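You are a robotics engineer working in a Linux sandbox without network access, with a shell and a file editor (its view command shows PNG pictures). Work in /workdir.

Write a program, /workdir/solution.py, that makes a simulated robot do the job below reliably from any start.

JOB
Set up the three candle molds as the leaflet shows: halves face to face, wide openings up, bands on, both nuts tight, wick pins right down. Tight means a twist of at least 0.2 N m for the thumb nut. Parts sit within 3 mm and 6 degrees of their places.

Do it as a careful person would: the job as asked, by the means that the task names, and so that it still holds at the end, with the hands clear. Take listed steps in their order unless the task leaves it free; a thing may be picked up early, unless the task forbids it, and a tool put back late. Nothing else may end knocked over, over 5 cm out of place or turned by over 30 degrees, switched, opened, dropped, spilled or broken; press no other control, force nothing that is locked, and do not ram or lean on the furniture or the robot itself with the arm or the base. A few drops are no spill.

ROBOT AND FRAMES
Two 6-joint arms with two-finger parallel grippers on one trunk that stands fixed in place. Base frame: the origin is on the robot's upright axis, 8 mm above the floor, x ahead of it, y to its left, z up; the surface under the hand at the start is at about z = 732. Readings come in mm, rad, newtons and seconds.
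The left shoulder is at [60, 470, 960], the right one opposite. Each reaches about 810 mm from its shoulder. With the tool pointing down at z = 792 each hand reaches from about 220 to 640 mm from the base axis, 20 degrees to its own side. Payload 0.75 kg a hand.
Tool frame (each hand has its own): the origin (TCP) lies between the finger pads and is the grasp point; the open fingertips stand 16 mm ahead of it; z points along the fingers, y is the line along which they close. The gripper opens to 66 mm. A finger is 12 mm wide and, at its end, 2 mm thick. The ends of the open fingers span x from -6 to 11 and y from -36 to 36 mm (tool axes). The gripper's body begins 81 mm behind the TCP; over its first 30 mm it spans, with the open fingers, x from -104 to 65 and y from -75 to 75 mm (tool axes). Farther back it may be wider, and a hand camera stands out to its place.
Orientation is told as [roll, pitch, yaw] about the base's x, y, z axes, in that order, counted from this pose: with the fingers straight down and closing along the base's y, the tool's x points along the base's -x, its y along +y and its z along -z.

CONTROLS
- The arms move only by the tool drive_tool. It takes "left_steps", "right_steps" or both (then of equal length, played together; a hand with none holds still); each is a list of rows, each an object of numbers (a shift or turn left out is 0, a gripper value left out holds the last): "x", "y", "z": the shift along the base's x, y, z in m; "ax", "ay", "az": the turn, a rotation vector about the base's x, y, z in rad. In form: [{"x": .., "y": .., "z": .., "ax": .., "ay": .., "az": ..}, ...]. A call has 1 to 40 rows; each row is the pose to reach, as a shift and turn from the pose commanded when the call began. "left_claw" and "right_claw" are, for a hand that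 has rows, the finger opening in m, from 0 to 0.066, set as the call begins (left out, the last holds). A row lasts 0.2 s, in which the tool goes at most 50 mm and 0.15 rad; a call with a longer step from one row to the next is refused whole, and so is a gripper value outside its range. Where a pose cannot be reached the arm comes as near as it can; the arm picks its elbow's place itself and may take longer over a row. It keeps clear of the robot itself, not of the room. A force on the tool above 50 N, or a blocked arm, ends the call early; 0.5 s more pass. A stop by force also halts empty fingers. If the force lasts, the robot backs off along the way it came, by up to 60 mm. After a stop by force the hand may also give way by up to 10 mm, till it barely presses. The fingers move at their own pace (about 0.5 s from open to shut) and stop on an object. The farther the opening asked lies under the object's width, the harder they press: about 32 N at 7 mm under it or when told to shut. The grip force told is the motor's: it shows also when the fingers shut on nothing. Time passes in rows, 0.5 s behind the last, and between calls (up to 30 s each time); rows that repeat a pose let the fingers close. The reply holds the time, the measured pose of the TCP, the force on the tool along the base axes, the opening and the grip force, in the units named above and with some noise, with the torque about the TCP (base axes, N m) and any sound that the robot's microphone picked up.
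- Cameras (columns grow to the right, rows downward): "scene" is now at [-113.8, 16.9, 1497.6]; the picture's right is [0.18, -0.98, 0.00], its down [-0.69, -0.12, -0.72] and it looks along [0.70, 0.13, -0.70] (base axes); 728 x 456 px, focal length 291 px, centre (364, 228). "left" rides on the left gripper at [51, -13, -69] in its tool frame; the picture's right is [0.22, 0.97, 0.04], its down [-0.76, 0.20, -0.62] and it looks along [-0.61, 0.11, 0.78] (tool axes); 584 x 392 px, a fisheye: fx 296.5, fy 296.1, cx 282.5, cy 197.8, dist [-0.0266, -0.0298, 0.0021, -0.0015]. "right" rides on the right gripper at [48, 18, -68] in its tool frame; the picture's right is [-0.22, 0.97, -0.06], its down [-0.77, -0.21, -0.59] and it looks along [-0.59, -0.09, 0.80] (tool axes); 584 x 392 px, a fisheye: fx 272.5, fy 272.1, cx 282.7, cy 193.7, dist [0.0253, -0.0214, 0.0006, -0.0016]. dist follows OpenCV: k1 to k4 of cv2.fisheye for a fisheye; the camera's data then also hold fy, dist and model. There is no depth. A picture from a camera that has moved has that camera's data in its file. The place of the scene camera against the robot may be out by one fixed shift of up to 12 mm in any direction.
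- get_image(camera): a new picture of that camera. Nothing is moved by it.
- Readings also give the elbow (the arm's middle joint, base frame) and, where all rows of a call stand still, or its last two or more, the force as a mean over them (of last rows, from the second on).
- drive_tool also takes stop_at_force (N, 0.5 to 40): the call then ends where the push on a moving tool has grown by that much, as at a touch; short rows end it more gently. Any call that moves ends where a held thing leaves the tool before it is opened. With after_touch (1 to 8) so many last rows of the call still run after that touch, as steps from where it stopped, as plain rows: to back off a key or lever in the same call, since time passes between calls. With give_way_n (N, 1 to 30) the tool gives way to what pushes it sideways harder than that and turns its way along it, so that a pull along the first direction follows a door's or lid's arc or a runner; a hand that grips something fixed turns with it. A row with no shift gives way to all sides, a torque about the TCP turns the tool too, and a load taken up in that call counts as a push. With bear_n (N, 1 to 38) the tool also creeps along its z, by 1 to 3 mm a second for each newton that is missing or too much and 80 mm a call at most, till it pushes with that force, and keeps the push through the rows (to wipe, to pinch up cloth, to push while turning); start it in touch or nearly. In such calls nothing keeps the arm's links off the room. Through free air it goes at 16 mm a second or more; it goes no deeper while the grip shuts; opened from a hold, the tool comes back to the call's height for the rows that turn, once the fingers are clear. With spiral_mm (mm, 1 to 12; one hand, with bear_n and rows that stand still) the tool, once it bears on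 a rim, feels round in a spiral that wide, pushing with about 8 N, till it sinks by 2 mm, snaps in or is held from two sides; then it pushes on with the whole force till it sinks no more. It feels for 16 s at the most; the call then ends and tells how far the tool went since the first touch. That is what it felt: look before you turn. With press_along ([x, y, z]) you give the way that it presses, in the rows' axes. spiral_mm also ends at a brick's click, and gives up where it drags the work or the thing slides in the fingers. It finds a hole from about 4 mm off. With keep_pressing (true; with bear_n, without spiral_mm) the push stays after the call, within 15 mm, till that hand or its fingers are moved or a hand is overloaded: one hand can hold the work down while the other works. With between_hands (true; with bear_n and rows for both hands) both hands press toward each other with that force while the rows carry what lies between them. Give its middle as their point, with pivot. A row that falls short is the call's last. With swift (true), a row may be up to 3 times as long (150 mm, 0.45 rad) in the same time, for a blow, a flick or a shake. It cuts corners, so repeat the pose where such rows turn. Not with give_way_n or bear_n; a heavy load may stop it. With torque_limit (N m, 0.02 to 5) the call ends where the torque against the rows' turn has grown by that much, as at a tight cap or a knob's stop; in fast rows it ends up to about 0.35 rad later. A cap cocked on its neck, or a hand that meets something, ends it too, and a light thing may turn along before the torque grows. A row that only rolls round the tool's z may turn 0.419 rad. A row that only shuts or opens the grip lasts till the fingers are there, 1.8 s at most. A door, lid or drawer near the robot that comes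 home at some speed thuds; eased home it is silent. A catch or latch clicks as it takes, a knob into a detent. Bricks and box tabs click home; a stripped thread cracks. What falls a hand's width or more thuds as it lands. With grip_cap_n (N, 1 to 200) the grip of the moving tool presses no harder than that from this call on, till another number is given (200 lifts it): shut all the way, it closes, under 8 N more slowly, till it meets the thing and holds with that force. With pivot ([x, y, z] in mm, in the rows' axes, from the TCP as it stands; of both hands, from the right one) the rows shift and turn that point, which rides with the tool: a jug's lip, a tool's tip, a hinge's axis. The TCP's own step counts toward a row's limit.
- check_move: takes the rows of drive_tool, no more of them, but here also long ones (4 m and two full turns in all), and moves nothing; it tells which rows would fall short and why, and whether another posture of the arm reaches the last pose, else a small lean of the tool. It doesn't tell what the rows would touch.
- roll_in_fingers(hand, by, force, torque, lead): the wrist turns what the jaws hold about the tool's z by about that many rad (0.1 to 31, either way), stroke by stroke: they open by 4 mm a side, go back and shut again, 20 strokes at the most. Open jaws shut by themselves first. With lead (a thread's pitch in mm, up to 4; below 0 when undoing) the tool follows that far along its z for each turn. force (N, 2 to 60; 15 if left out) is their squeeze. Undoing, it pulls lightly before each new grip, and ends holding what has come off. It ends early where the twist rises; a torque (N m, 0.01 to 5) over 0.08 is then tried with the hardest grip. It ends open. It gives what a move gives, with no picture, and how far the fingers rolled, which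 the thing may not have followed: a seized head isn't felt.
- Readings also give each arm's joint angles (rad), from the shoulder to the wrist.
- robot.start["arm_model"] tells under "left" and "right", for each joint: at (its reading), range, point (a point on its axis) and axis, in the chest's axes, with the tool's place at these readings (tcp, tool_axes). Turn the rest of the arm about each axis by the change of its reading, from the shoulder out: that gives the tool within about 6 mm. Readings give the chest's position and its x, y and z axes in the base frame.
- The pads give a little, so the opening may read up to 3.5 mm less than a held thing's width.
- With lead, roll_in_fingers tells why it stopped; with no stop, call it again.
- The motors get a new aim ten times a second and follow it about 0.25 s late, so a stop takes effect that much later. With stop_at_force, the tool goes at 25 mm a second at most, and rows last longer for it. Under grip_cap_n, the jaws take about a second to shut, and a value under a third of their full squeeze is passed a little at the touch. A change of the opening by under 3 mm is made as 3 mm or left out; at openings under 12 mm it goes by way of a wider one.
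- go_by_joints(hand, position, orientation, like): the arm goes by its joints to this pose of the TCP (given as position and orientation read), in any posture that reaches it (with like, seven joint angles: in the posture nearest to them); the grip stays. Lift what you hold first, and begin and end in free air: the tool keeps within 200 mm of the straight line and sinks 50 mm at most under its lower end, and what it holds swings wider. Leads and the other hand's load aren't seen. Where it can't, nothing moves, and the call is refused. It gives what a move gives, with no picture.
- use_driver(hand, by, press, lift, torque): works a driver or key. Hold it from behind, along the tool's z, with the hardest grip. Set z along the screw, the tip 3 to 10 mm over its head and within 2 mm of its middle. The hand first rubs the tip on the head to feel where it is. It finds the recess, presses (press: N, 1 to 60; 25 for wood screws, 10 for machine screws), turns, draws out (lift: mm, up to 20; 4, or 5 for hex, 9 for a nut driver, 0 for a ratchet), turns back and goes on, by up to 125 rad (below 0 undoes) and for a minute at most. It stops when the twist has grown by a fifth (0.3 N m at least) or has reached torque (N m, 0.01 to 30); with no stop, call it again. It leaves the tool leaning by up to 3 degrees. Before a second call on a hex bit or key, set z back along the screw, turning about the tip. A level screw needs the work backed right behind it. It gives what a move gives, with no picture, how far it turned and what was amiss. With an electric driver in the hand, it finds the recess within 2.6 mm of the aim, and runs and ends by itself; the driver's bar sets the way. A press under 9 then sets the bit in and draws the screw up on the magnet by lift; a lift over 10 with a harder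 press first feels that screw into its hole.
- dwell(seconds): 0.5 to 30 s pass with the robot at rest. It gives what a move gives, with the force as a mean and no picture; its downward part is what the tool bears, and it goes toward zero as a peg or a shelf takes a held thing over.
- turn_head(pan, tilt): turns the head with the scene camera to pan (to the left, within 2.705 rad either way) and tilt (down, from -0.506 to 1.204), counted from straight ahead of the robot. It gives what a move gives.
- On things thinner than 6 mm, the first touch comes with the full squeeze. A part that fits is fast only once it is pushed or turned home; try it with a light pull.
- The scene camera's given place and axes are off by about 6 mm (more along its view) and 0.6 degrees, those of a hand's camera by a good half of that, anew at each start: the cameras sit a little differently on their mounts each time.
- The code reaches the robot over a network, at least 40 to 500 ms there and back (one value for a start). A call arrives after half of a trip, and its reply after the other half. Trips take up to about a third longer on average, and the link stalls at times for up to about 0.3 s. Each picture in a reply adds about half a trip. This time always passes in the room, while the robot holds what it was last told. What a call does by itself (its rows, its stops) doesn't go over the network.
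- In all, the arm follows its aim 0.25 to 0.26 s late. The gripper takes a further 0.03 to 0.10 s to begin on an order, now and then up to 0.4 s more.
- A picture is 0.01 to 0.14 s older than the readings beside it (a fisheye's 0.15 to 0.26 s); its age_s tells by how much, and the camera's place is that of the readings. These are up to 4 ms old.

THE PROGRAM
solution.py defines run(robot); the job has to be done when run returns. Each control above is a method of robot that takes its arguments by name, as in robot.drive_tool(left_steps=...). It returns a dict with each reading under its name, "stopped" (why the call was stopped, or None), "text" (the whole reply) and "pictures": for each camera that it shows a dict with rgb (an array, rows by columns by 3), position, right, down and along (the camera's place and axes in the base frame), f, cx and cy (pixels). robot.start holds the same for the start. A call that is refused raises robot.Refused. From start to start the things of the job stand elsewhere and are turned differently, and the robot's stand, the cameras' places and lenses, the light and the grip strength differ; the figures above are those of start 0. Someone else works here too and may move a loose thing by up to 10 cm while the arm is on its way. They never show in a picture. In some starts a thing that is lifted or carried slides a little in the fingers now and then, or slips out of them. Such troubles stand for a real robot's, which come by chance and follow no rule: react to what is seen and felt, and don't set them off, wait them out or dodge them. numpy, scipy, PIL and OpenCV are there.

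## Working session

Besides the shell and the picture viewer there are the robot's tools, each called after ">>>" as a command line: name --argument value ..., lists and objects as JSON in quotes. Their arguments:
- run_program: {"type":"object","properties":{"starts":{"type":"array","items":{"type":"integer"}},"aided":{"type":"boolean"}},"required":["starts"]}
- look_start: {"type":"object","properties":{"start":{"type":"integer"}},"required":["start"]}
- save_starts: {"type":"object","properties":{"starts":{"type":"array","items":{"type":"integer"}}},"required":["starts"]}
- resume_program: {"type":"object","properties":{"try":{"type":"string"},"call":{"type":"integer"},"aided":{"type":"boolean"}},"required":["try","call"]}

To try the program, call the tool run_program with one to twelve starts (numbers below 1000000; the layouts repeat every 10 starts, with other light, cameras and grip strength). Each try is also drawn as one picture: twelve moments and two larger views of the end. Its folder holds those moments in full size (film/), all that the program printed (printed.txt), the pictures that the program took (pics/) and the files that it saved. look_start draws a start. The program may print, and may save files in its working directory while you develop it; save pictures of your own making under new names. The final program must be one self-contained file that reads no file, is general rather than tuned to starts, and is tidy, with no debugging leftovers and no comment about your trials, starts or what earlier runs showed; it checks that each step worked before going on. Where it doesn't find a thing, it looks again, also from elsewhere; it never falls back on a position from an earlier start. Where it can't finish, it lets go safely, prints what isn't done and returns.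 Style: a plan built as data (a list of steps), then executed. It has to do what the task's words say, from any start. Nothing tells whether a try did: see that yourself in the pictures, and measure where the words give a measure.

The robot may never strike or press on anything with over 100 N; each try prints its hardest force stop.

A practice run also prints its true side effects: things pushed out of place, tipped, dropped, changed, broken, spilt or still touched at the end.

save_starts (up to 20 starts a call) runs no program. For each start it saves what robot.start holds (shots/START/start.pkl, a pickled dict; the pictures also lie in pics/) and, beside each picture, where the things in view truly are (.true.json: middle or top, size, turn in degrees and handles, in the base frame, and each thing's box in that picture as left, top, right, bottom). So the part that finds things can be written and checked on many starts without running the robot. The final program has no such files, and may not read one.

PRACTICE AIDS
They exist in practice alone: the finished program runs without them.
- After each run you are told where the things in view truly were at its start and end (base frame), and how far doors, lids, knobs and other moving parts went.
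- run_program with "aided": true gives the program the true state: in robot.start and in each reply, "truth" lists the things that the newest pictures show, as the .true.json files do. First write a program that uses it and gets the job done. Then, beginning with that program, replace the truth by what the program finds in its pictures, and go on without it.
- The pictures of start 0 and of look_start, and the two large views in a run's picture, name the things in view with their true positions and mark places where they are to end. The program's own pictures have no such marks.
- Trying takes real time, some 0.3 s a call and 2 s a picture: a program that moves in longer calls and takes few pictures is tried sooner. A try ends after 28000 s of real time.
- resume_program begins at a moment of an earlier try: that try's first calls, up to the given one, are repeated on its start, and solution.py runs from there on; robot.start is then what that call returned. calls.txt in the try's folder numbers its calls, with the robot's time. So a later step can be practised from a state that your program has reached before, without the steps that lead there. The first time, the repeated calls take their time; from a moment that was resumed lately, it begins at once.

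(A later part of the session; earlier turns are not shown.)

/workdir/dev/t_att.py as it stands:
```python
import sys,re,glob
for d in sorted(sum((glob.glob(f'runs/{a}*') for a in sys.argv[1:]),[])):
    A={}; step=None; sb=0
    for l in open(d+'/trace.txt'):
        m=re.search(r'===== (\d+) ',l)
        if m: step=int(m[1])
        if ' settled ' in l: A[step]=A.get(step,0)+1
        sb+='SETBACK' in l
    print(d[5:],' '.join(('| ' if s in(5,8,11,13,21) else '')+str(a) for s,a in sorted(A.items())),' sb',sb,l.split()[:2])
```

>>> run_program --starts '[60,61,62,63,64,65,66,67,68,69]' --aided true

```text
start 60: the program ran to its end; ended at 2656 s after 1029 calls; force stops 0; side effects: none; picture: runs/034_start60/film.png
truly, at the start (base frame, mm): mold base middle [582.0, 75.0, 803.0], turned -92.0 degrees; mold half middle [728.0, 307.0, 775.0], turned -81.0 degrees; mold half middle [488.0, 536.0, 775.0], turned 11.0 degrees; mold half middle [490.0, 269.0, 775.0], turned -49.0 degrees; mold half middle [728.0, 394.0, 775.0], turned -105.0 degrees; mold half middle [416.0, 403.0, 775.0], turned -94.0 degrees; mold half middle [429.0, 338.0, 775.0], turned -24.0 degrees; mold band middle [528.0, -135.0, 747.0], turned 62.0 degrees; wick pin middle [608.0, -167.0, 806.0], turned -91.0 degrees; mold band middle [529.0, -225.0, 747.0], turned -69.0 degrees; wick pin middle [630.0, -218.0, 806.0], turned -80.0 degrees; mold band middle [500.0, -392.0, 739.0], turned 105.0 degrees; wick pin middle [640.0, -274.0, 806.0], turned -100.0 degrees; pouring plate middle [440.0, 36.0, 757.0], turned 85.0 degrees; pin bridge middle [372.0, 61.0, 752.0], turned 84.0 degrees; thumb nut middle [424.0, -155.0, 739.0], turned 19.0 degrees
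truly, at the end (base frame, mm): mold base middle [258.0, 11.0, 803.0], turned -90.0 degrees; mold half middle [248.0, -70.0, 783.0], turned 90.0 degrees; mold half middle [269.0, -70.0, 783.0], turned -90.0 degrees; mold half middle [269.0, 93.0, 783.0], turned -90.0 degrees; mold half middle [247.0, 11.0, 783.0], turned 90.0 degrees; mold half middle [247.0, 93.0, 783.0], turned 90.0 degrees; mold half middle [269.0, 12.0, 783.0], turned -90.0 degrees; mold band middle [259.0, -70.0, 810.0], turned 90.0 degrees; wick pin middle [258.0, 92.0, 808.0], turned 5.0 degrees; mold band middle [258.0, 12.0, 810.0], turned 90.0 degrees; wick pin middle [258.0, 11.0, 808.0], turned -48.0 degrees; mold band middle [258.0, 93.0, 810.0], turned 90.0 degrees; wick pin middle [259.0, -71.0, 808.0], turned -55.0 degrees; pouring plate middle [258.0, 11.0, 830.0], turned 90.0 degrees; pin bridge middle [258.0, 11.0, 846.0], turned -90.0 degrees; thumb nut middle [258.0, -118.0, 866.0], turned 143.0 degrees
The molds are set up.

start 61: the program ran to its end; ended at 2318 s after 1023 calls; force stops 0; side effects: none; picture: runs/034_start61/film.png
truly, at the start (base frame, mm): mold base middle [636.0, 99.0, 805.0], turned -91.0 degrees; mold half middle [696.0, 346.0, 775.0], turned 50.0 degrees; mold half middle [421.0, 347.0, 775.0], turned -164.0 degrees; mold half middle [440.0, 438.0, 775.0], turned 122.0 degrees; mold half middle [604.0, 499.0, 783.0], turned -88.0 degrees; mold half middle [471.0, 579.0, 775.0], turned 158.0 degrees; mold half middle [722.0, 479.0, 775.0], turned 131.0 degrees; mold band middle [504.0, -142.0, 745.0], turned -165.0 degrees; wick pin middle [604.0, -153.0, 807.0], turned -85.0 degrees; mold band middle [547.0, -227.0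, 745.0], turned 73.0 degrees; wick pin middle [609.0, -213.0, 807.0], turned -85.0 degrees; mold band middle [571.0, -333.0, 744.0], turned -164.0 degrees; wick pin middle [615.0, -273.0, 807.0], turned -85.0 degrees; pouring plate middle [479.0, 130.0, 755.0], turned 70.0 degrees; pin bridge middle [420.0, 158.0, 750.0], turned 63.0 degrees; thumb nut middle [406.0, -108.0, 737.0], turned -180.0 degrees
truly, at the end (base frame, mm): mold base middle [262.0, 15.0, 805.0], turned -92.0 degrees; mold half middle [251.0, 15.0, 783.0], turned 88.0 degrees; mold half middle [274.0, 14.0, 783.0], turned -92.0 degrees; mold half middle [276.0, 100.0, 783.0], turned -92.0 degrees; mold half middle [271.0, -71.0, 783.0], turned -92.0 degrees; mold half middle [253.0, 100.0, 783.0], turned 88.0 degrees; mold half middle [249.0, -70.0, 783.0], turned 88.0 degrees; mold band middle [263.0, 15.0, 811.0], turned -91.0 degrees; wick pin middle [259.0, -70.0, 809.0], turned 32.0 degrees; mold band middle [261.0, -70.0, 811.0], turned -92.0 degrees; wick pin middle [265.0, 99.0, 809.0], turned 41.0 degrees; mold band middle [265.0, 101.0, 812.0], turned -92.0 degrees; wick pin middle [262.0, 14.0, 809.0], turned -35.0 degrees; pouring plate middle [263.0, 14.0, 833.0], turned 88.0 degrees; pin bridge middle [262.0, 14.0, 850.0], turned -92.0 degrees; thumb nut middle [266.0, 150.0, 870.0], turned 151.0 degrees
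The molds are set up.

start 62: the program ran to its end; ended at 2468 s after 1018 calls; force stops 0; side effects: none; picture: runs/034_start62/film.png
truly, at the start (base frame, mm): mold base middle [549.0, -9.0, 814.0], turned -86.0 degrees; mold half middle [262.0, 206.0, 784.0], turned 0.0 degrees; mold half middle [416.0, 225.0, 784.0], turned 128.0 degrees; mold half middle [429.0, 415.0, 784.0], turned -92.0 degrees; mold half middle [719.0, 194.0, 784.0], turned 141.0 degrees; mold half middle [709.0, 273.0, 784.0], turned -76.0 degrees; mold half middle [281.0, 93.0, 784.0], turned -101.0 degrees; mold band middle [523.0, -273.0, 754.0], turned 32.0 degrees; wick pin middle [595.0, -290.0, 817.0], turned -88.0 degrees; mold band middle [526.0, -359.0, 754.0], turned 78.0 degrees; wick pin middle [597.0, -352.0, 817.0], turned -88.0 degrees; mold band middle [495.0, -447.0, 754.0], turned 122.0 degrees; wick pin middle [598.0, -413.0, 817.0], turned -88.0 degrees; pouring plate middle [456.0, 26.0, 764.0], turned 105.0 degrees; pin bridge middle [364.0, -127.0, 757.0], turned -100.0 degrees; thumb nut middle [477.0, -305.0, 754.0], turned 95.0 degrees
truly, at the end (base frame, mm): mold base middle [261.0, 16.0, 814.0], turned -91.0 degrees; mold half middle [272.0, -71.0, 793.0], turned -91.0 degrees; mold half middle [274.0, 102.0, 793.0], turned -91.0 degrees; mold half middle [251.0, 102.0, 793.0], turned 89.0 degrees; mold half middle [249.0, -71.0, 793.0], turned 89.0 degrees; mold half middle [250.0, 15.0, 793.0], turned 89.0 degrees; mold half middle [272.0, 15.0, 793.0], turned -91.0 degrees; mold band middle [260.0, 15.0, 821.0], turned -91.0 degrees; wick pin middle [261.0, 16.0, 819.0], turned 74.0 degrees; mold band middle [261.0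, -71.0, 821.0], turned -91.0 degrees; wick pin middle [262.0, 102.0, 819.0], turned 71.0 degrees; mold band middle [262.0, 103.0, 821.0], turned 89.0 degrees; wick pin middle [260.0, -71.0, 819.0], turned -8.0 degrees; pouring plate middle [262.0, 15.0, 843.0], turned 89.0 degrees; pin bridge middle [262.0, 16.0, 860.0], turned 89.0 degrees; thumb nut middle [259.0, -122.0, 880.0], turned 59.0 degrees
The molds are set up.

start 63: the program ran to its end; ended at 2242 s after 1042 calls; force stops 0; side effects: none; picture: runs/034_start63/film.png
truly, at the start (base frame, mm): mold base middle [568.0, 20.0, 815.0], turned -86.0 degrees; mold half middle [741.0, 288.0, 786.0], turned 16.0 degrees; mold half middle [677.0, 63.0, 786.0], turned 120.0 degrees; mold half middle [460.0, 380.0, 786.0], turned 176.0 degrees; mold half middle [712.0, 343.0, 786.0], turned -170.0 degrees; mold half middle [575.0, 493.0, 786.0], turned 16.0 degrees; mold half middle [430.0, 272.0, 786.0], turned -22.0 degrees; mold band middle [517.0, -232.0, 755.0], turned 42.0 degrees; wick pin middle [590.0, -243.0, 818.0], turned -83.0 degrees; mold band middle [515.0, -309.0, 755.0], turned -159.0 degrees; wick pin middle [598.0, -304.0, 818.0], turned -83.0 degrees; mold band middle [487.0, -425.0, 753.0], turned -168.0 degrees; wick pin middle [606.0, -364.0, 818.0], turned -83.0 degrees; pouring plate middle [490.0, -15.0, 765.0], turned -82.0 degrees; pin bridge middle [327.0, 113.0, 753.0], turned 80.0 degrees; thumb nut middle [481.0, -257.0, 755.0], turned 123.0 degrees
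truly, at the end (base frame, mm): mold base middle [266.0, 14.0, 815.0], turned -90.0 degrees; mold half middle [256.0, 14.0, 794.0], turned 90.0 degrees; mold half middle [255.0, -72.0, 794.0], turned 90.0 degrees; mold half middle [278.0, 101.0, 794.0], turned -90.0 degrees; mold half middle [256.0, 101.0, 794.0], turned 90.0 degrees; mold half middle [278.0, -72.0, 794.0], turned -90.0 degrees; mold half middle [278.0, 14.0, 794.0], turned -90.0 degrees; mold band middle [268.0, -71.0, 822.0], turned 90.0 degrees; wick pin middle [266.0, -73.0, 820.0], turned 17.0 degrees; mold band middle [267.0, 14.0, 822.0], turned 90.0 degrees; wick pin middle [268.0, 101.0, 820.0], turned 66.0 degrees; mold band middle [267.0, 102.0, 822.0], turned 90.0 degrees; wick pin middle [267.0, 15.0, 820.0], turned 41.0 degrees; pouring plate middle [267.0, 14.0, 843.0], turned -90.0 degrees; pin bridge middle [267.0, 14.0, 861.0], turned -90.0 degrees; thumb nut middle [266.0, -123.0, 881.0], turned -66.0 degrees
The molds are set up.

start 64: the program ran to its end; ended at 2163 s after 707 calls; force stops 0; side effects: none; picture: runs/034_start64/film.png
truly, at the start (base frame, mm): mold base middle [533.0, 200.0, 810.0], turned -84.0 degrees; mold half middle [330.0, 487.0, 781.0], turned -77.0 degrees; mold half middle [635.0, 492.0, 781.0], turned -51.0 degrees; mold half middle [432.0, 429.0, 789.0], turned -100.0 degrees; mold half middle [308.0, 334.0, 781.0], turned -77.0 degrees; mold half middle [663.0, 615.0, 781.0], turned -116.0 degrees; mold half middle [591.0, 268.0, 781.0], turned 100.0 degrees; mold band middle [556.0, -18.0, 751.0], turned -133.0 degrees; wick pin middle [607.0, -23.0, 813.0], turned -86.0 degrees; mold band middle [532.0,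 -82.0, 751.0], turned 164.0 degrees; wick pin middle [611.0, -83.0, 813.0], turned -86.0 degrees; mold band middle [612.0, -276.0, 743.0], turned 31.0 degrees; wick pin middle [615.0, -143.0, 813.0], turned -86.0 degrees; pouring plate middle [417.0, 182.0, 761.0], turned -105.0 degrees; pin bridge middle [296.0, 60.0, 749.0], turned -71.0 degrees; thumb nut middle [409.0, -32.0, 743.0], turned -7.0 degrees
truly, at the end (base frame, mm): mold base middle [264.0, 17.0, 810.0], turned -90.0 degrees; mold half middle [253.0, 103.0, 789.0], turned 90.0 degrees; mold half middle [254.0, -67.0, 789.0], turned 90.0 degrees; mold half middle [276.0, -67.0, 789.0], turned -90.0 degrees; mold half middle [275.0, 18.0, 789.0], turned -90.0 degrees; mold half middle [253.0, 18.0, 789.0], turned 91.0 degrees; mold half middle [275.0, 103.0, 789.0], turned -90.0 degrees; mold band middle [265.0, -66.0, 817.0], turned -90.0 degrees; wick pin middle [607.0, -23.0, 813.0], turned -86.0 degrees; mold band middle [265.0, 18.0, 817.0], turned 91.0 degrees; wick pin middle [611.0, -83.0, 813.0], turned -86.0 degrees; mold band middle [265.0, 103.0, 817.0], turned 90.0 degrees; wick pin middle [615.0, -143.0, 813.0], turned -86.0 degrees; pouring plate middle [264.0, 18.0, 838.0], turned -90.0 degrees; pin bridge middle [212.0, 483.0, 749.0], turned -93.0 degrees; thumb nut middle [409.0, -32.0, 743.0], turned -7.0 degrees
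Not done: set the pin bridge on the plate; set the left nut on its stud; run the left nut down; set the right

start 65: the program ran to its end; ended at 2218 s after 995 calls; force stops 0; side effects: none; picture: runs/034_start65/film.png
truly, at the start (base frame, mm): mold base middle [546.0, 67.0, 805.0], turned -93.0 degrees; mold half middle [325.0, 392.0, 778.0], turned -158.0 degrees; mold half middle [449.0, 591.0, 778.0], turned -2.0 degrees; mold half middle [359.0, 243.0, 778.0], turned -175.0 degrees; mold half middle [566.0, 446.0, 785.0], turned -61.0 degrees; mold half middle [639.0, 79.0, 778.0], turned -146.0 degrees; mold half middle [433.0, 278.0, 778.0], turned 176.0 degrees; mold band middle [538.0, -162.0, 749.0], turned 104.0 degrees; wick pin middle [590.0, -187.0, 807.0], turned -94.0 degrees; mold band middle [534.0, -257.0, 749.0], turned 76.0 degrees; wick pin middle [585.0, -243.0, 807.0], turned -94.0 degrees; mold band middle [577.0, -358.0, 747.0], turned 112.0 degrees; wick pin middle [581.0, -299.0, 807.0], turned -94.0 degrees; pouring plate middle [462.0, 56.0, 761.0], turned -91.0 degrees; pin bridge middle [317.0, 20.0, 748.0], turned -85.0 degrees; thumb nut middle [427.0, -181.0, 742.0], turned -109.0 degrees
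truly, at the end (base frame, mm): mold base middle [270.0, 24.0, 805.0], turned -91.0 degrees; mold half middle [260.0, 24.0, 785.0], turned 89.0 degrees; mold half middle [279.0, -56.0, 785.0], turned -91.0 degrees; mold half middle [261.0, 104.0, 785.0], turned 89.0 degrees; mold half middle [280.0, 24.0, 785.0], turned -91.0 degrees; mold half middle [258.0, -56.0, 785.0], turned 89.0 degrees; mold half middle [281.0, 104.0, 785.0], turned -91.0 degrees; mold band middle [269.0, -55.0, 811.0], turned 89.0 degrees; wick pin middle [270.0, -55.0, 809.0], turned 119.0 degrees; mold band middle [270.0, 24.0, 811.0], turned -91.0 degrees; wick pin middle [272.0, 104.0, 809.0], turned 46.0 degrees; mold band middle [272.0, 104.0, 811.0], turned 89.0 degrees; wick pin middle [271.0, 24.0, 809.0], turned 29.0 degrees; pouring plate middle [270.0, 24.0, 831.0], turned -91.0 degrees; pin bridge middle [270.0, 24.0, 847.0], turned 89.0 degrees; thumb nut middle [272.0, 150.0, 865.0], turned 157.0 degrees
The molds are set up.

start 66: the program ran to its end; ended at 2217 s after 1039 calls; force stops 0; side effects: none; picture: runs/034_start66/film.png
truly, at the start (base frame, mm): mold base middle [579.0, 121.0, 824.0], turned -104.0 degrees; mold half middle [455.0, 451.0, 795.0], turned -137.0 degrees; mold half middle [421.0, 292.0, 795.0], turned -24.0 degrees; mold half middle [519.0, -278.0, 803.0], turned -95.0 degrees; mold half middle [418.0, 542.0, 795.0], turned 173.0 degrees; mold half middle [683.0, 165.0, 795.0], turned 31.0 degrees; mold half middle [762.0, 317.0, 795.0], turned -13.0 degrees; mold band middle [564.0, 494.0, 765.0], turned -76.0 degrees; wick pin middle [628.0, 486.0, 827.0], turned -83.0 degrees; mold band middle [583.0,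 392.0, 765.0], turned -100.0 degrees; wick pin middle [635.0, 426.0, 827.0], turned -83.0 degrees; mold band middle [521.0, -383.0, 757.0], turned -110.0 degrees; wick pin middle [642.0, 366.0, 827.0], turned -83.0 degrees; pouring plate middle [451.0, 104.0, 775.0], turned 106.0 degrees; pin bridge middle [349.0, 27.0, 767.0], turned -98.0 degrees; thumb nut middle [453.0, -172.0, 757.0], turned -177.0 degrees
truly, at the end (base frame, mm): mold base middle [269.0, 15.0, 824.0], turned -90.0 degrees; mold half middle [281.0, 15.0, 803.0], turned -90.0 degrees; mold half middle [281.0, -71.0, 803.0], turned -90.0 degrees; mold half middle [258.0, 101.0, 803.0], turned 91.0 degrees; mold half middle [259.0, 15.0, 803.0], turned 90.0 degrees; mold half middle [259.0, -71.0, 803.0], turned 90.0 degrees; mold band middle [271.0, 14.0, 831.0], turned 90.0 degrees; wick pin middle [269.0, -72.0, 829.0], turned -114.0 degrees; mold band middle [271.0, -72.0, 831.0], turned 90.0 degrees; wick pin middle [270.0, 14.0, 829.0], turned 2.0 degrees; mold band middle [270.0, 102.0, 831.0], turned -90.0 degrees; wick pin middle [269.0, 101.0, 829.0], turned -103.0 degrees; pouring plate middle [269.0, 15.0, 852.0], turned -90.0 degrees; pin bridge middle [270.0, 15.0, 870.0], turned 90.0 degrees; thumb nut middle [270.0, -121.0, 890.0], turned -141.0 degrees; thumb nut middle [269.0, 151.0, 890.0], turned -3.0 degrees
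The molds are set up.

start 67: the program ran to its end; ended at 2361 s after 1032 calls; force stops 0; side effects: none; picture: runs/034_start67/film.png
truly, at the start (base frame, mm): mold base middle [592.0, 153.0, 827.0], turned -101.0 degrees; mold half middle [703.0, 459.0, 796.0], turned 76.0 degrees; mold half middle [341.0, 423.0, 796.0], turned -3.0 degrees; mold half middle [295.0, 128.0, 796.0], turned -135.0 degrees; mold half middle [634.0, 543.0, 804.0], turned -94.0 degrees; mold half middle [780.0, 437.0, 796.0], turned 80.0 degrees; mold half middle [432.0, 398.0, 796.0], turned 142.0 degrees; mold band middle [532.0, -97.0, 763.0], turned 43.0 degrees; wick pin middle [612.0, -89.0, 830.0], turned -75.0 degrees; mold band middle [558.0, -170.0, 763.0], turned 94.0 degrees; wick pin middle [628.0, -151.0, 830.0], turned -75.0 degrees; mold band middle [525.0, -319.0, 760.0], turned 20.0 degrees; wick pin middle [645.0, -213.0, 830.0], turned -75.0 degrees; pouring plate middle [472.0, 160.0, 773.0], turned 92.0 degrees; pin bridge middle [400.0, 128.0, 768.0], turned 100.0 degrees; thumb nut middle [484.0, -149.0, 763.0], turned 142.0 degrees
truly, at the end (base frame, mm): mold base middle [264.0, 17.0, 827.0], turned -92.0 degrees; mold half middle [276.0, 17.0, 804.0], turned -92.0 degrees; mold half middle [255.0, 109.0, 804.0], turned 88.0 degrees; mold half middle [279.0, 108.0, 804.0], turned -92.0 degrees; mold half middle [252.0, 18.0, 804.0], turned 88.0 degrees; mold half middle [250.0, -73.0, 804.0], turned 88.0 degrees; mold half middle [273.0, -74.0, 804.0], turned -92.0 degrees; mold band middle [261.0, -73.0, 834.0], turned -92.0 degrees; wick pin middle [265.0, 18.0, 832.0], turned -114.0 degrees; mold band middle [264.0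, 18.0, 834.0], turned 88.0 degrees; wick pin middle [262.0, -74.0, 832.0], turned -88.0 degrees; mold band middle [268.0, 110.0, 834.0], turned 88.0 degrees; wick pin middle [267.0, 109.0, 832.0], turned 21.0 degrees; pouring plate middle [265.0, 18.0, 857.0], turned 88.0 degrees; pin bridge middle [265.0, 17.0, 875.0], turned -92.0 degrees; thumb nut middle [259.0, -127.0, 896.0], turned 72.0 degrees
The molds are set up.

start 68: the program ran to its end; ended at 2578 s after 1152 calls; force stops 0; side effects: none; picture: runs/034_start68/film.png
truly, at the start (base frame, mm): mold base middle [635.0, 86.0, 822.0], turned 90.0 degrees; mold half middle [613.0, 574.0, 792.0], turned 164.0 degrees; mold half middle [768.0, 416.0, 792.0], turned -89.0 degrees; mold half middle [414.0, 198.0, 792.0], turned -94.0 degrees; mold half middle [681.0, 377.0, 792.0], turned -103.0 degrees; mold half middle [410.0, 309.0, 792.0], turned -110.0 degrees; mold half middle [400.0, 374.0, 792.0], turned 167.0 degrees; mold band middle [575.0, -164.0, 761.0], turned 147.0 degrees; wick pin middle [672.0, -176.0, 825.0], turned -91.0 degrees; mold band middle [610.0, -258.0, 761.0], turned 95.0 degrees; wick pin middle [672.0, -238.0, 825.0], turned -91.0 degrees; mold band middle [561.0, -346.0, 761.0], turned 94.0 degrees; wick pin middle [671.0, -300.0, 825.0], turned -91.0 degrees; pouring plate middle [485.0, 83.0, 771.0], turned -83.0 degrees; pin bridge middle [364.0, -50.0, 759.0], turned -86.0 degrees; thumb nut middle [550.0, -216.0, 761.0], turned -112.0 degrees
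truly, at the end (base frame, mm): mold base middle [269.0, 13.0, 822.0], turned 90.0 degrees; mold half middle [280.0, -75.0, 800.0], turned -91.0 degrees; mold half middle [257.0, -74.0, 800.0], turned 89.0 degrees; mold half middle [281.0, 13.0, 800.0], turned -90.0 degrees; mold half middle [258.0, 13.0, 800.0], turned 90.0 degrees; mold half middle [258.0, 102.0, 800.0], turned 90.0 degrees; mold half middle [281.0, 102.0, 800.0], turned -90.0 degrees; mold band middle [269.0, 13.0, 829.0], turned -90.0 degrees; wick pin middle [269.0, -74.0, 827.0], turned -86.0 degrees; mold band middle [268.0, -74.0, 829.0], turned 89.0 degrees; wick pin middle [271.0, 101.0, 827.0], turned -6.0 degrees; mold band middle [270.0, 102.0, 829.0], turned 90.0 degrees; wick pin middle [269.0, 14.0, 827.0], turned -61.0 degrees; pouring plate middle [269.0, 13.0, 851.0], turned 90.0 degrees; pin bridge middle [269.0, 13.0, 868.0], turned 90.0 degrees; thumb nut middle [270.0, 153.0, 889.0], turned 25.0 degrees
The molds are set up.

start 69: the program ran to its end; ended at 2932 s after 1216 calls; force stops 0; side effects: none; picture: runs/034_start69/film.png
truly, at the start (base frame, mm): mold base middle [578.0, 53.0, 816.0], turned -91.0 degrees; mold half middle [791.0, 422.0, 788.0], turned -16.0 degrees; mold half middle [365.0, 325.0, 788.0], turned 56.0 degrees; mold half middle [438.0, 277.0, 788.0], turned -133.0 degrees; mold half middle [776.0, 251.0, 788.0], turned -57.0 degrees; mold half middle [669.0, 67.0, 788.0], turned 64.0 degrees; mold half middle [325.0, 171.0, 788.0], turned -139.0 degrees; mold band middle [476.0, -219.0, 758.0], turned -62.0 degrees; wick pin middle [585.0, -227.0, 819.0], turned -81.0 degrees; mold band middle [534.0, -296.0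, 758.0], turned -167.0 degrees; wick pin middle [594.0, -286.0, 819.0], turned -81.0 degrees; mold band middle [533.0, -414.0, 756.0], turned 126.0 degrees; wick pin middle [603.0, -345.0, 819.0], turned -81.0 degrees; pouring plate middle [482.0, 22.0, 768.0], turned -86.0 degrees; pin bridge middle [392.0, 42.0, 763.0], turned 98.0 degrees; thumb nut middle [311.0, -101.0, 750.0], turned 0.0 degrees
truly, at the end (base frame, mm): mold base middle [260.0, 12.0, 816.0], turned -90.0 degrees; mold half middle [250.0, 97.0, 795.0], turned 90.0 degrees; mold half middle [271.0, -71.0, 795.0], turned -90.0 degrees; mold half middle [272.0, 13.0, 795.0], turned -90.0 degrees; mold half middle [249.0, -71.0, 795.0], turned 90.0 degrees; mold half middle [250.0, 13.0, 795.0], turned 90.0 degrees; mold band middle [261.0, 97.0, 823.0], turned 90.0 degrees; wick pin middle [261.0, 13.0, 821.0], turned 70.0 degrees; mold band middle [260.0, -71.0, 823.0], turned 90.0 degrees; wick pin middle [261.0, -72.0, 821.0], turned 79.0 degrees; mold band middle [260.0, 13.0, 823.0], turned 90.0 degrees; wick pin middle [261.0, 96.0, 821.0], turned 89.0 degrees; pouring plate middle [260.0, 12.0, 844.0], turned -90.0 degrees; pin bridge middle [260.0, 12.0, 861.0], turned -90.0 degrees; thumb nut middle [261.0, 146.0, 880.0], turned -152.0 degrees; thumb nut middle [260.0, -121.0, 880.0], turned 28.0 degrees
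The molds are set up.
```

```bash
cd /workdir && python3 dev/t_att.py 034 2>&1 | cut -c1-400; grep -n -i "setback\|STEP\|aside" runs/034_start64/printed.txt | cut -c1-200 | head -80; ls runs/034_start64 | head -40
```

```text
034_start60 1 1 1 | 1 1 1 | 1 1 1 | 2 1 | 1 1 | 1 1 1  sb 0 ['1029', '2655s']
034_start61 1 1 1 | 1 3 2 | 4 1 1 | 1 3 | 1 1 | 1 1 1  sb 1 ['1023', '2318s']
034_start62 1 1 1 | 1 1 1 | 1 1 1 | 1 1 | 1 1 | 1 1 2  sb 2 ['1018', '2467s']
034_start63 1 1 1 | 1 1 1 | 1 1 1 | 1 1 | 1 11 | 2 1 1  sb 1 ['1042', '2242s']
034_start64 1 1 7 | 3 1 1 | 3 1 1 | 1  sb 14 ['707', '2162s']
034_start65 1 1 1 | 1 1 1 | 1 1 1 | 1 1 | 1 5 | 4 1 1  sb 1 ['995', '2218s']
034_start66 1 1 1 | 1 1 1 | 1 1 1 | 1 1 | 1 1 | 1 2 1  sb 3 ['1039', '2217s']
034_start67 1 1 2 | 1 1 1 | 4 1 1 | 1 3 | 1 2 | 1 1 1  sb 0 ['1032', '2361s']
034_start68 1 2 1 | 1 4 1 | 1 1 1 | 3 1 | 1 2 | 1 1 1  sb 2 ['1152', '2578s']
034_start69 1 1 3 | 1 1 1 | 1 1 1 | 1 1 | 1 2 | 1 1 1  sb 7 ['1216', '2932s']
c0000.ck
c0026.ck
c0071.ck
c0142.ck
c0150.ck
c0168.ck
c0177.ck
c0195.ck
c0203.ck
c0249.ck
c0257.ck
c0297.ck
c0322.ck
c0336.ck
c0359.ck
c0387.ck
c0404.ck
c0412.ck
c0440.ck
c0448.ck
c0460.ck
c0472.ck
c0492.ck
c0500.ck
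c0522.ck
c0533.ck
c0566.ck
c0581.ck
c0596.ck
c0613.ck
c0627.ck
c0642.ck
c0657.ck
c0672.ck
c0686.ck
c0700.ck
calls.txt
film
film.png
l0009.ck
```

```bash
cd /workdir && cat src/i_hands.py
```

```text
# --------------------------------------------------------------------------
# Picking parts up and putting them down
# --------------------------------------------------------------------------

Hold = namedtuple("Hold", "rating arm grip turn")
NO_HOLD, ANY_HOLD = Hold(0, None, None, None), Hold(1, None, None, None)
POOR_HOLD = 0.04


def best_pair(takes, leaves=None):
    """The hold that does best both for taking and for leaving a part."""
    leaves = dict.fromkeys(takes, ANY_HOLD) if leaves is None else leaves
    return max((hold._replace(rating=hold.rating * leaves[key].rating * hold.grip.merit)
                for key, hold in takes.items() if key in leaves), key=lambda hold: hold.rating, default=NO_HOLD)


class Hands(Rig):
    def holds(self, room, name, T, lift, keys):
        """Of the (arm, grip) pairs, those that work on a part at T, best first."""
        found = []
        for arm, grip in keys:
            best = NO_HOLD
            for turn in HANDLING[name].alike:
                rating = room.rate(arm, grip.tool(T @ pose(R=turn), self.kit.scale), grip.width * self.kit.scale, lift)
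                if rating > best.rating:
                    best = Hold(rating, arm, grip, turn)
                if rating == 1:
                    break
            found += [best] * int(best.rating > 0)
        return {hold[1:3]: hold for hold in sorted(found, key=lambda hold: -hold.rating * hold.grip.merit)}

    def takes(self, part, without=(), odd=False):
        handling = HANDLING[part.name]
        choice = handling.fitting + handling.others + (odd_grips(part.name) if odd else [])
        return self.holds(Room(self, [part, *without]), part.name, part.pose(), handling.lift,
                          itertools.product(self.arms, choice))

    def any_takes(self, part):
        """The holds that work on a part, with makeshift ones if the usual ones do badly."""
        takes = self.takes(part)
        return takes if best_pair(takes).rating > POOR_HOLD else self.takes(part, odd=True)

    def free_space(self, keep_out=None):
        """For each cell of the table, how far the bare mat reaches around it."""
        bare = (np.abs(self.table_tones()) < (0.035, 0.035, 0.35)).all(-1)
        taken = np.vstack([other.cloud()[:, :2] for other in self.parts if other.parent not in self.arms])
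        bare &= cKDTree(taken).query(GRID[..., :2])[0] > CELL
        for solid in self.base.solids()[:1] + [keep_out] * (keep_out is not None):
            bare &= solid.distance(WORK_AREA + (self.kit.table + 10) * Z).reshape(bare.shape) > 0
        return CELL * ndimage.distance_transform_edt(bare)

    def bare_places(self, part, space, rests):
        """Poses in which the part could rest on the bare mat, with how roomy they are (0 to 1), in random order."""
        places = []
        for spot in chance.permutation(GRID[(space > 25) & (GRID[..., 0] < 620)])[:1500]:
            R = rot(chance.uniform(-np.pi, np.pi) * Z) @ chance.choice(rests)
            T = part.shape.resting(R, spot + self.kit.table * Z)
            cells = (part.cloud(T)[::3, :2] - GRID[0, 0, :2]) / CELL
            least = ndimage.map_coordinates(space, cells.T, order=1).min()
            if least > 14:
                places.append((0.3 + 0.7 * ramp(least, 14, 45), T))
        return places

    def stopover(self, part, takes, leaves, keep_out=None):
        """The best hold and place for putting a part on the table, as near upright as can be, to be taken anew."""
        space, best = self.free_space(keep_out), (0, None, None)
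        rests = KINDS[part.name].rests[part.name == "pin":]
        for _, alike in itertools.groupby(rests, lambda R: round(R[2, 2])):
            if takes and best[0] == 0:
                best = self.best_place(part, takes, leaves, self.bare_places(part, space, list(alike)))
        return best

    def best_place(self, part, takes, leaves, places):
        firsts, seconds = ([key for arm in self.arms for key in [key for key in holds if key[0] is arm][:8]]
                           for holds in (takes, leaves))
        room, limit, best = Room(self, [part]), best_pair(takes).rating, (0, None, None)
        reach = [max(min(norm((arm.shoulder - T[:3, 3])[:2]) for arm, _ in keys)
                     for keys in (firsts, seconds or firsts)) for _, T in places]
        places = sorted(((roominess * (1 - ramp(abs(far - 400), 100, 350)), T)
                         for (roominess, T), far in zip(places, reach)), key=lambda place: -round(place[0], 1))
        for tried, (roominess, T) in enumerate(places):
            if best[0] > limit * roominess * (1 - tried / 400):
                break
            first = best_pair(takes, self.holds(room, part.name, T, 30, firsts))
            if first.rating * roominess > best[0]:
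                second = best_pair(self.holds(room, part.name, T, 30, seconds), leaves)
                rating = first.rating * roominess * (0.01 + second.rating)
                if rating > best[0]:
                    best = rating, first, T
        return best

    def pick(self, part, hold, lift=0):
        """Take a part from where it lies, or from the other hand."""
        arm, giver, width = hold.arm, part.parent, hold.grip.width * self.kit.scale
        part.relabel(hold.turn)
        T = hold.grip.tool(part.pose(), self.kit.scale)
        note('pick', part.name, part.middle(), arm.side, 'rating', hold.rating, 'lean', angle(T[:3, 2], -Z) / DEG, 'width', width, 'camera', 'above' if T[2, 0] > 0 else 'below')  # DEV
        self.travel(arm, backed(T, BACK_OFF), WIDE_OPEN)
        for _ in range(3):
            fit = self.look(arm, part)[1].get(part)
            before, T = T, hold.grip.tool(part.pose(), self.kit.scale)
            change = log(inverse(before) @ T)
            if fit is None or not fit.good() or norm(change[:3]) > 20 or norm(change[3:]) > 15 * DEG:
                raise Trouble(f"the {part.name} isn't where it was")
            if norm(change[:3]) < 3:
                break
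            self.glide(arm, backed(T, BACK_OFF))
        self.glide(arm, backed(T, 32), opening=width + SPARE_OPENING + 4)
        self.reach_in(arm, T)
        part.attach(arm)
        part.width = width
        self.set_fingers({arm: 0})
        note('  width', arm.opening, 'of', width)  # DEV
        part.shake(1.5, 2)
        part.slip(2, 3)
        if abs(arm.opening + 1 - width) > 6:
            self.snags.append(T)
            self.let_go(arm, giver)
            raise Trouble(f"the fingers missed the {part.name}")
        if giver:
            self.draw_back(giver, 2.5 * BACK_OFF)
        self.glide(arm, shifted(T, max(lift, HANDLING[part.name].lift) * Z), 8)

    def reach_in(self, arm, T):
        """Bring the open fingers round a part: line them up, go in, and stop if they meet something."""
        def miss():
            return apply(inverse(T) @ arm.pose(), TIP) - TIP

        if norm(miss()[:2]) > 3:
            self.settle(arm, backed(T, 30), within=3)
        for attempt in range(3):
            self.glide(arm, T, 6, gain=0)
            if norm(miss()) > 4: note('  reach miss', miss(), 'attempt', attempt, arm.trim * 1000)  # DEV
            if norm(miss()) > SNAG * (1 if attempt else 1.5):
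                self.snags.append(T)
                self.glide(arm, backed(T, BACK_OFF))
                raise Trouble("something is in the fingers' way")
            arm.note_lag(0.4 if attempt else 0.6)
            if norm(miss()) < 1.4:
                break

    def draw_back(self, arm, mm=BACK_OFF):
        self.set_fingers({arm: arm.opening + SPARE_OPENING})
        self.glide(arm, backed(arm.pose(), mm), 8)

    def let_go(self, arm, parent):
        """Leave the held part with its new parent."""
        part = self.held(arm)
        part.attach(parent)
        part.shake(1.5, 2)
        self.draw_back(arm)

    def hand_over(self, part, takes, leaves):
        """Pick a part up and pass it to the other hand in the air, so that it can be left; gives that arm."""
        pairs = [pair for pair in itertools.product(takes.values(), leaves.values()) if pair[0].arm is not pair[1].arm]
        room, best = Room(self, [part]), (0,)
        for pair in itertools.islice(itertools.cycle(pairs), 6000):
            first, second = pair
            T = pose(chance.normal((390, 0, self.kit.table + 220), 35), rot(chance.normal(0, 2, 3)))
            tools = [hold.grip.tool(T, self.kit.scale) for hold in pair]
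            giving, taking = first.arm.joints(tools[0]), second.arm.joints(tools[1])
            slack = min(first.arm.slack(giving), second.arm.slack(taking),
                        first.arm.slack(first.arm.joints(backed(tools[0], 2.5 * BACK_OFF))))
            rating = first.rating * second.rating * ramp(slack, 0, 0.5)
            if rating > best[0]:
                rating *= ramp(arm_gap(second.arm, taking, open_hand(WIDE_OPEN), first.arm.cloud(giving)), 0, 30)
            if rating > best[0]:
                rating *= min(room.rate(hold.arm, tool, hold.grip.width, 30) for hold, tool in zip(pair, tools))
                best = max(best, (rating, first, second, T), key=lambda option: option[0])
        if best[0] == 0:
            raise Trouble(f"the {part.name} can't be turned upright")
        _, first, second, T = best
        note('  hand over', best[0], T[:3, 3], 'up', T[:3, 2])  # DEV
        self.pick(part, first)
        self.check_load(first.arm)
        self.travel(first.arm, T @ inverse(part.value))
        self.check_load(first.arm)
        self.pick(part, second._replace(turn=np.eye(3)))
        self.park(first.arm)
        return second.arm

    def check_load(self, arm):
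        """See how the part sits in the fingers; tells whether it was made out."""
        part = self.held(arm)
        for least in (CLEAR_SCORE, KEEP_SCORE, KEEP_SCORE):
            self.check_fingers(arm)
            fit = self.look(arm, part)[1].get(part)
            if fit and fit.good() and fit.score > least:
                return True
            part.slip(6, 12)
        return False

    def best_turn(self, arm, T, lift):
        """Of the poses that look the same as T, the one in which the held part is best left."""
        part = self.held(arm)
        room = Room(self, [part])
        options = [T @ pose(R=turn) for turn in HANDLING[part.name].alike]
        ratings = [room.rate(arm, P @ inverse(part.value), arm.opening, lift) for P in options]
        if max(ratings) == 0:
            raise Trouble(f"the {part.name} can't be put there as it is held")
        return options[np.argmax(ratings)]

    def put_down(self, arm, T):
        part = self.held(arm)
        self.check_load(arm)
        T = self.best_turn(arm, T, 25)
        note('put down', part.name, T[:3, 3])  # DEV
        self.travel(arm, shifted(T, 25 * Z) @ inverse(part.value))
        self.check_load(arm)
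        T = shifted(T, (self.kit.table - apply(T, part.shape.corners)[:, 2].min()) * Z)
        self.settle(arm, shifted(T, 6 * Z) @ inverse(part.value), within=2)
        self.glide(arm, shifted(T, -4 * Z) @ inverse(part.value), 2, gain=0)
        note('  rests at', part.pose()[2, 3] - T[2, 3], 'up', T[2, 2])  # DEV
        self.let_go(arm, None)

    def put_away(self, arm):
        """Put the held part on any bare place."""
        part = self.held(arm)
        space, room = self.free_space(), Room(self, [part])
        for rest in KINDS[part.name].rests[part.name == "pin":] + [part.pose()[:3, :3]]:
            places = self.bare_places(part, space, [rest @ turn for turn in HANDLING[part.name].alike])
            ratings = [roominess * room.rate(arm, T @ inverse(part.value), arm.opening, 25)
                       / (600 + norm(T[:3, 3] - part.middle())) for roominess, T in places]
            if any(ratings):
                return self.put_down(arm, places[np.argmax(ratings)][1])
        return self.put_anyhow(arm)

    def put_anyhow(self, arm):
        """Lower the held part, as it hangs, onto the barest spot nearby."""
        part = self.held(arm)
        merits = self.free_space() - 0.2 * norm((GRID - part.middle())[..., :2], axis=-1)
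        spot = WORK_AREA[merits.argmax()] + self.kit.table * Z
        T = part.shape.resting(part.pose()[:3, :3], spot) @ inverse(part.value)
        self.travel(arm, shifted(T, max(0, self.kit.table + 3 - open_hand(WIDE_OPEN).lowest(T)) * Z))
        self.draw_back(arm)
        self.drop(part)

    def fetch(self, name, T, lift, near):
        """Pick up a part of this kind, one of the near ones if any, so that it can be left at T; gives the arm."""
        inspected = []
        for _ in range(12):
            self.search_for(name)
            near = [part for part in near if part in self.loose(name)]
            leaves = self.holds(Room(self, near), name, T, lift, itertools.product(self.arms, HANDLING[name].fitting))
            if not leaves:
                raise Trouble(f"the place for the {name} can't be reached")
            offers = {part: self.takes(part) for part in near or self.loose(name)}
            part = max(offers, key=lambda part: min(best_pair(offers[part], leaves).rating, 0.7) + 0.1 * part.trust
                       + 0.3 * best_pair(offers[part]).rating + 0.2 * (part in inspected))
            if part not in inspected:
                self.inspect(part)
                inspected.append(part)
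                continue
            takes = self.any_takes(part)
            if name == "bridge" and takes and not part.upright:
                return self.hand_over(part, takes, leaves)
            hold, (rating, first, place) = best_pair(takes, leaves), (0, None, None)
            if hold.rating < (0.03 if name == "pin" else 0.3):
                rating, first, place = self.stopover(part, takes, leaves)
                note('  direct', hold.rating, 'stopover', rating, 'take', best_pair(takes).rating)  # DEV
            rise = lift * (norm((part.pose() - T)[:2, 3]) < 25)
            if rating > 1.5 * hold.rating:
                self.pick(part, first, rise)
                self.put_down(first.arm, place)
            elif hold.rating > 0.02:
                self.pick(part, hold, rise)
                return hold.arm
            else:
                self.make_room(part, takes)
            inspected, near = [], []
        raise Trouble(f"no {name} could be taken")

    def make_room(self, part, takes):
        """Move a neighbour that keeps the hand from a part, or else shift the part itself in any way."""
        middle, hold = part.middle(), best_pair(takes)
        near = sorted((other for other in self.loose() if other not in (part, self.base)),
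                      key=lambda other: norm(other.cloud()[:, :2] - middle[:2], axis=1).min())
        for count, neighbour in enumerate(near[:5], 1):
            if best_pair(self.takes(part, near[:count])).rating > max(POOR_HOLD, 2 * hold.rating):
                return self.set_aside(neighbour, block((-150, -150, -99), (150, 150, 99)).placed(pose(middle)))
        return self.shift(part, hold)

    def shift(self, part, hold):
        if hold is NO_HOLD:
            raise Trouble(f"the {part.name} can't be reached")
        self.pick(part, hold)
        self.put_away(hold.arm)

    def set_aside(self, part, keep_out):
        if not self.inspect(part):
            return
        takes = self.any_takes(part)
        from_above = dict.fromkeys(itertools.product(self.arms, HANDLING[part.name].fitting[:2]), ANY_HOLD)
        _, hold, place = self.stopover(part, takes, from_above, keep_out)
        if hold is None:
            self.shift(part, best_pair(takes))
        else:
            self.pick(part, hold)
            self.put_down(hold.arm, place)
```

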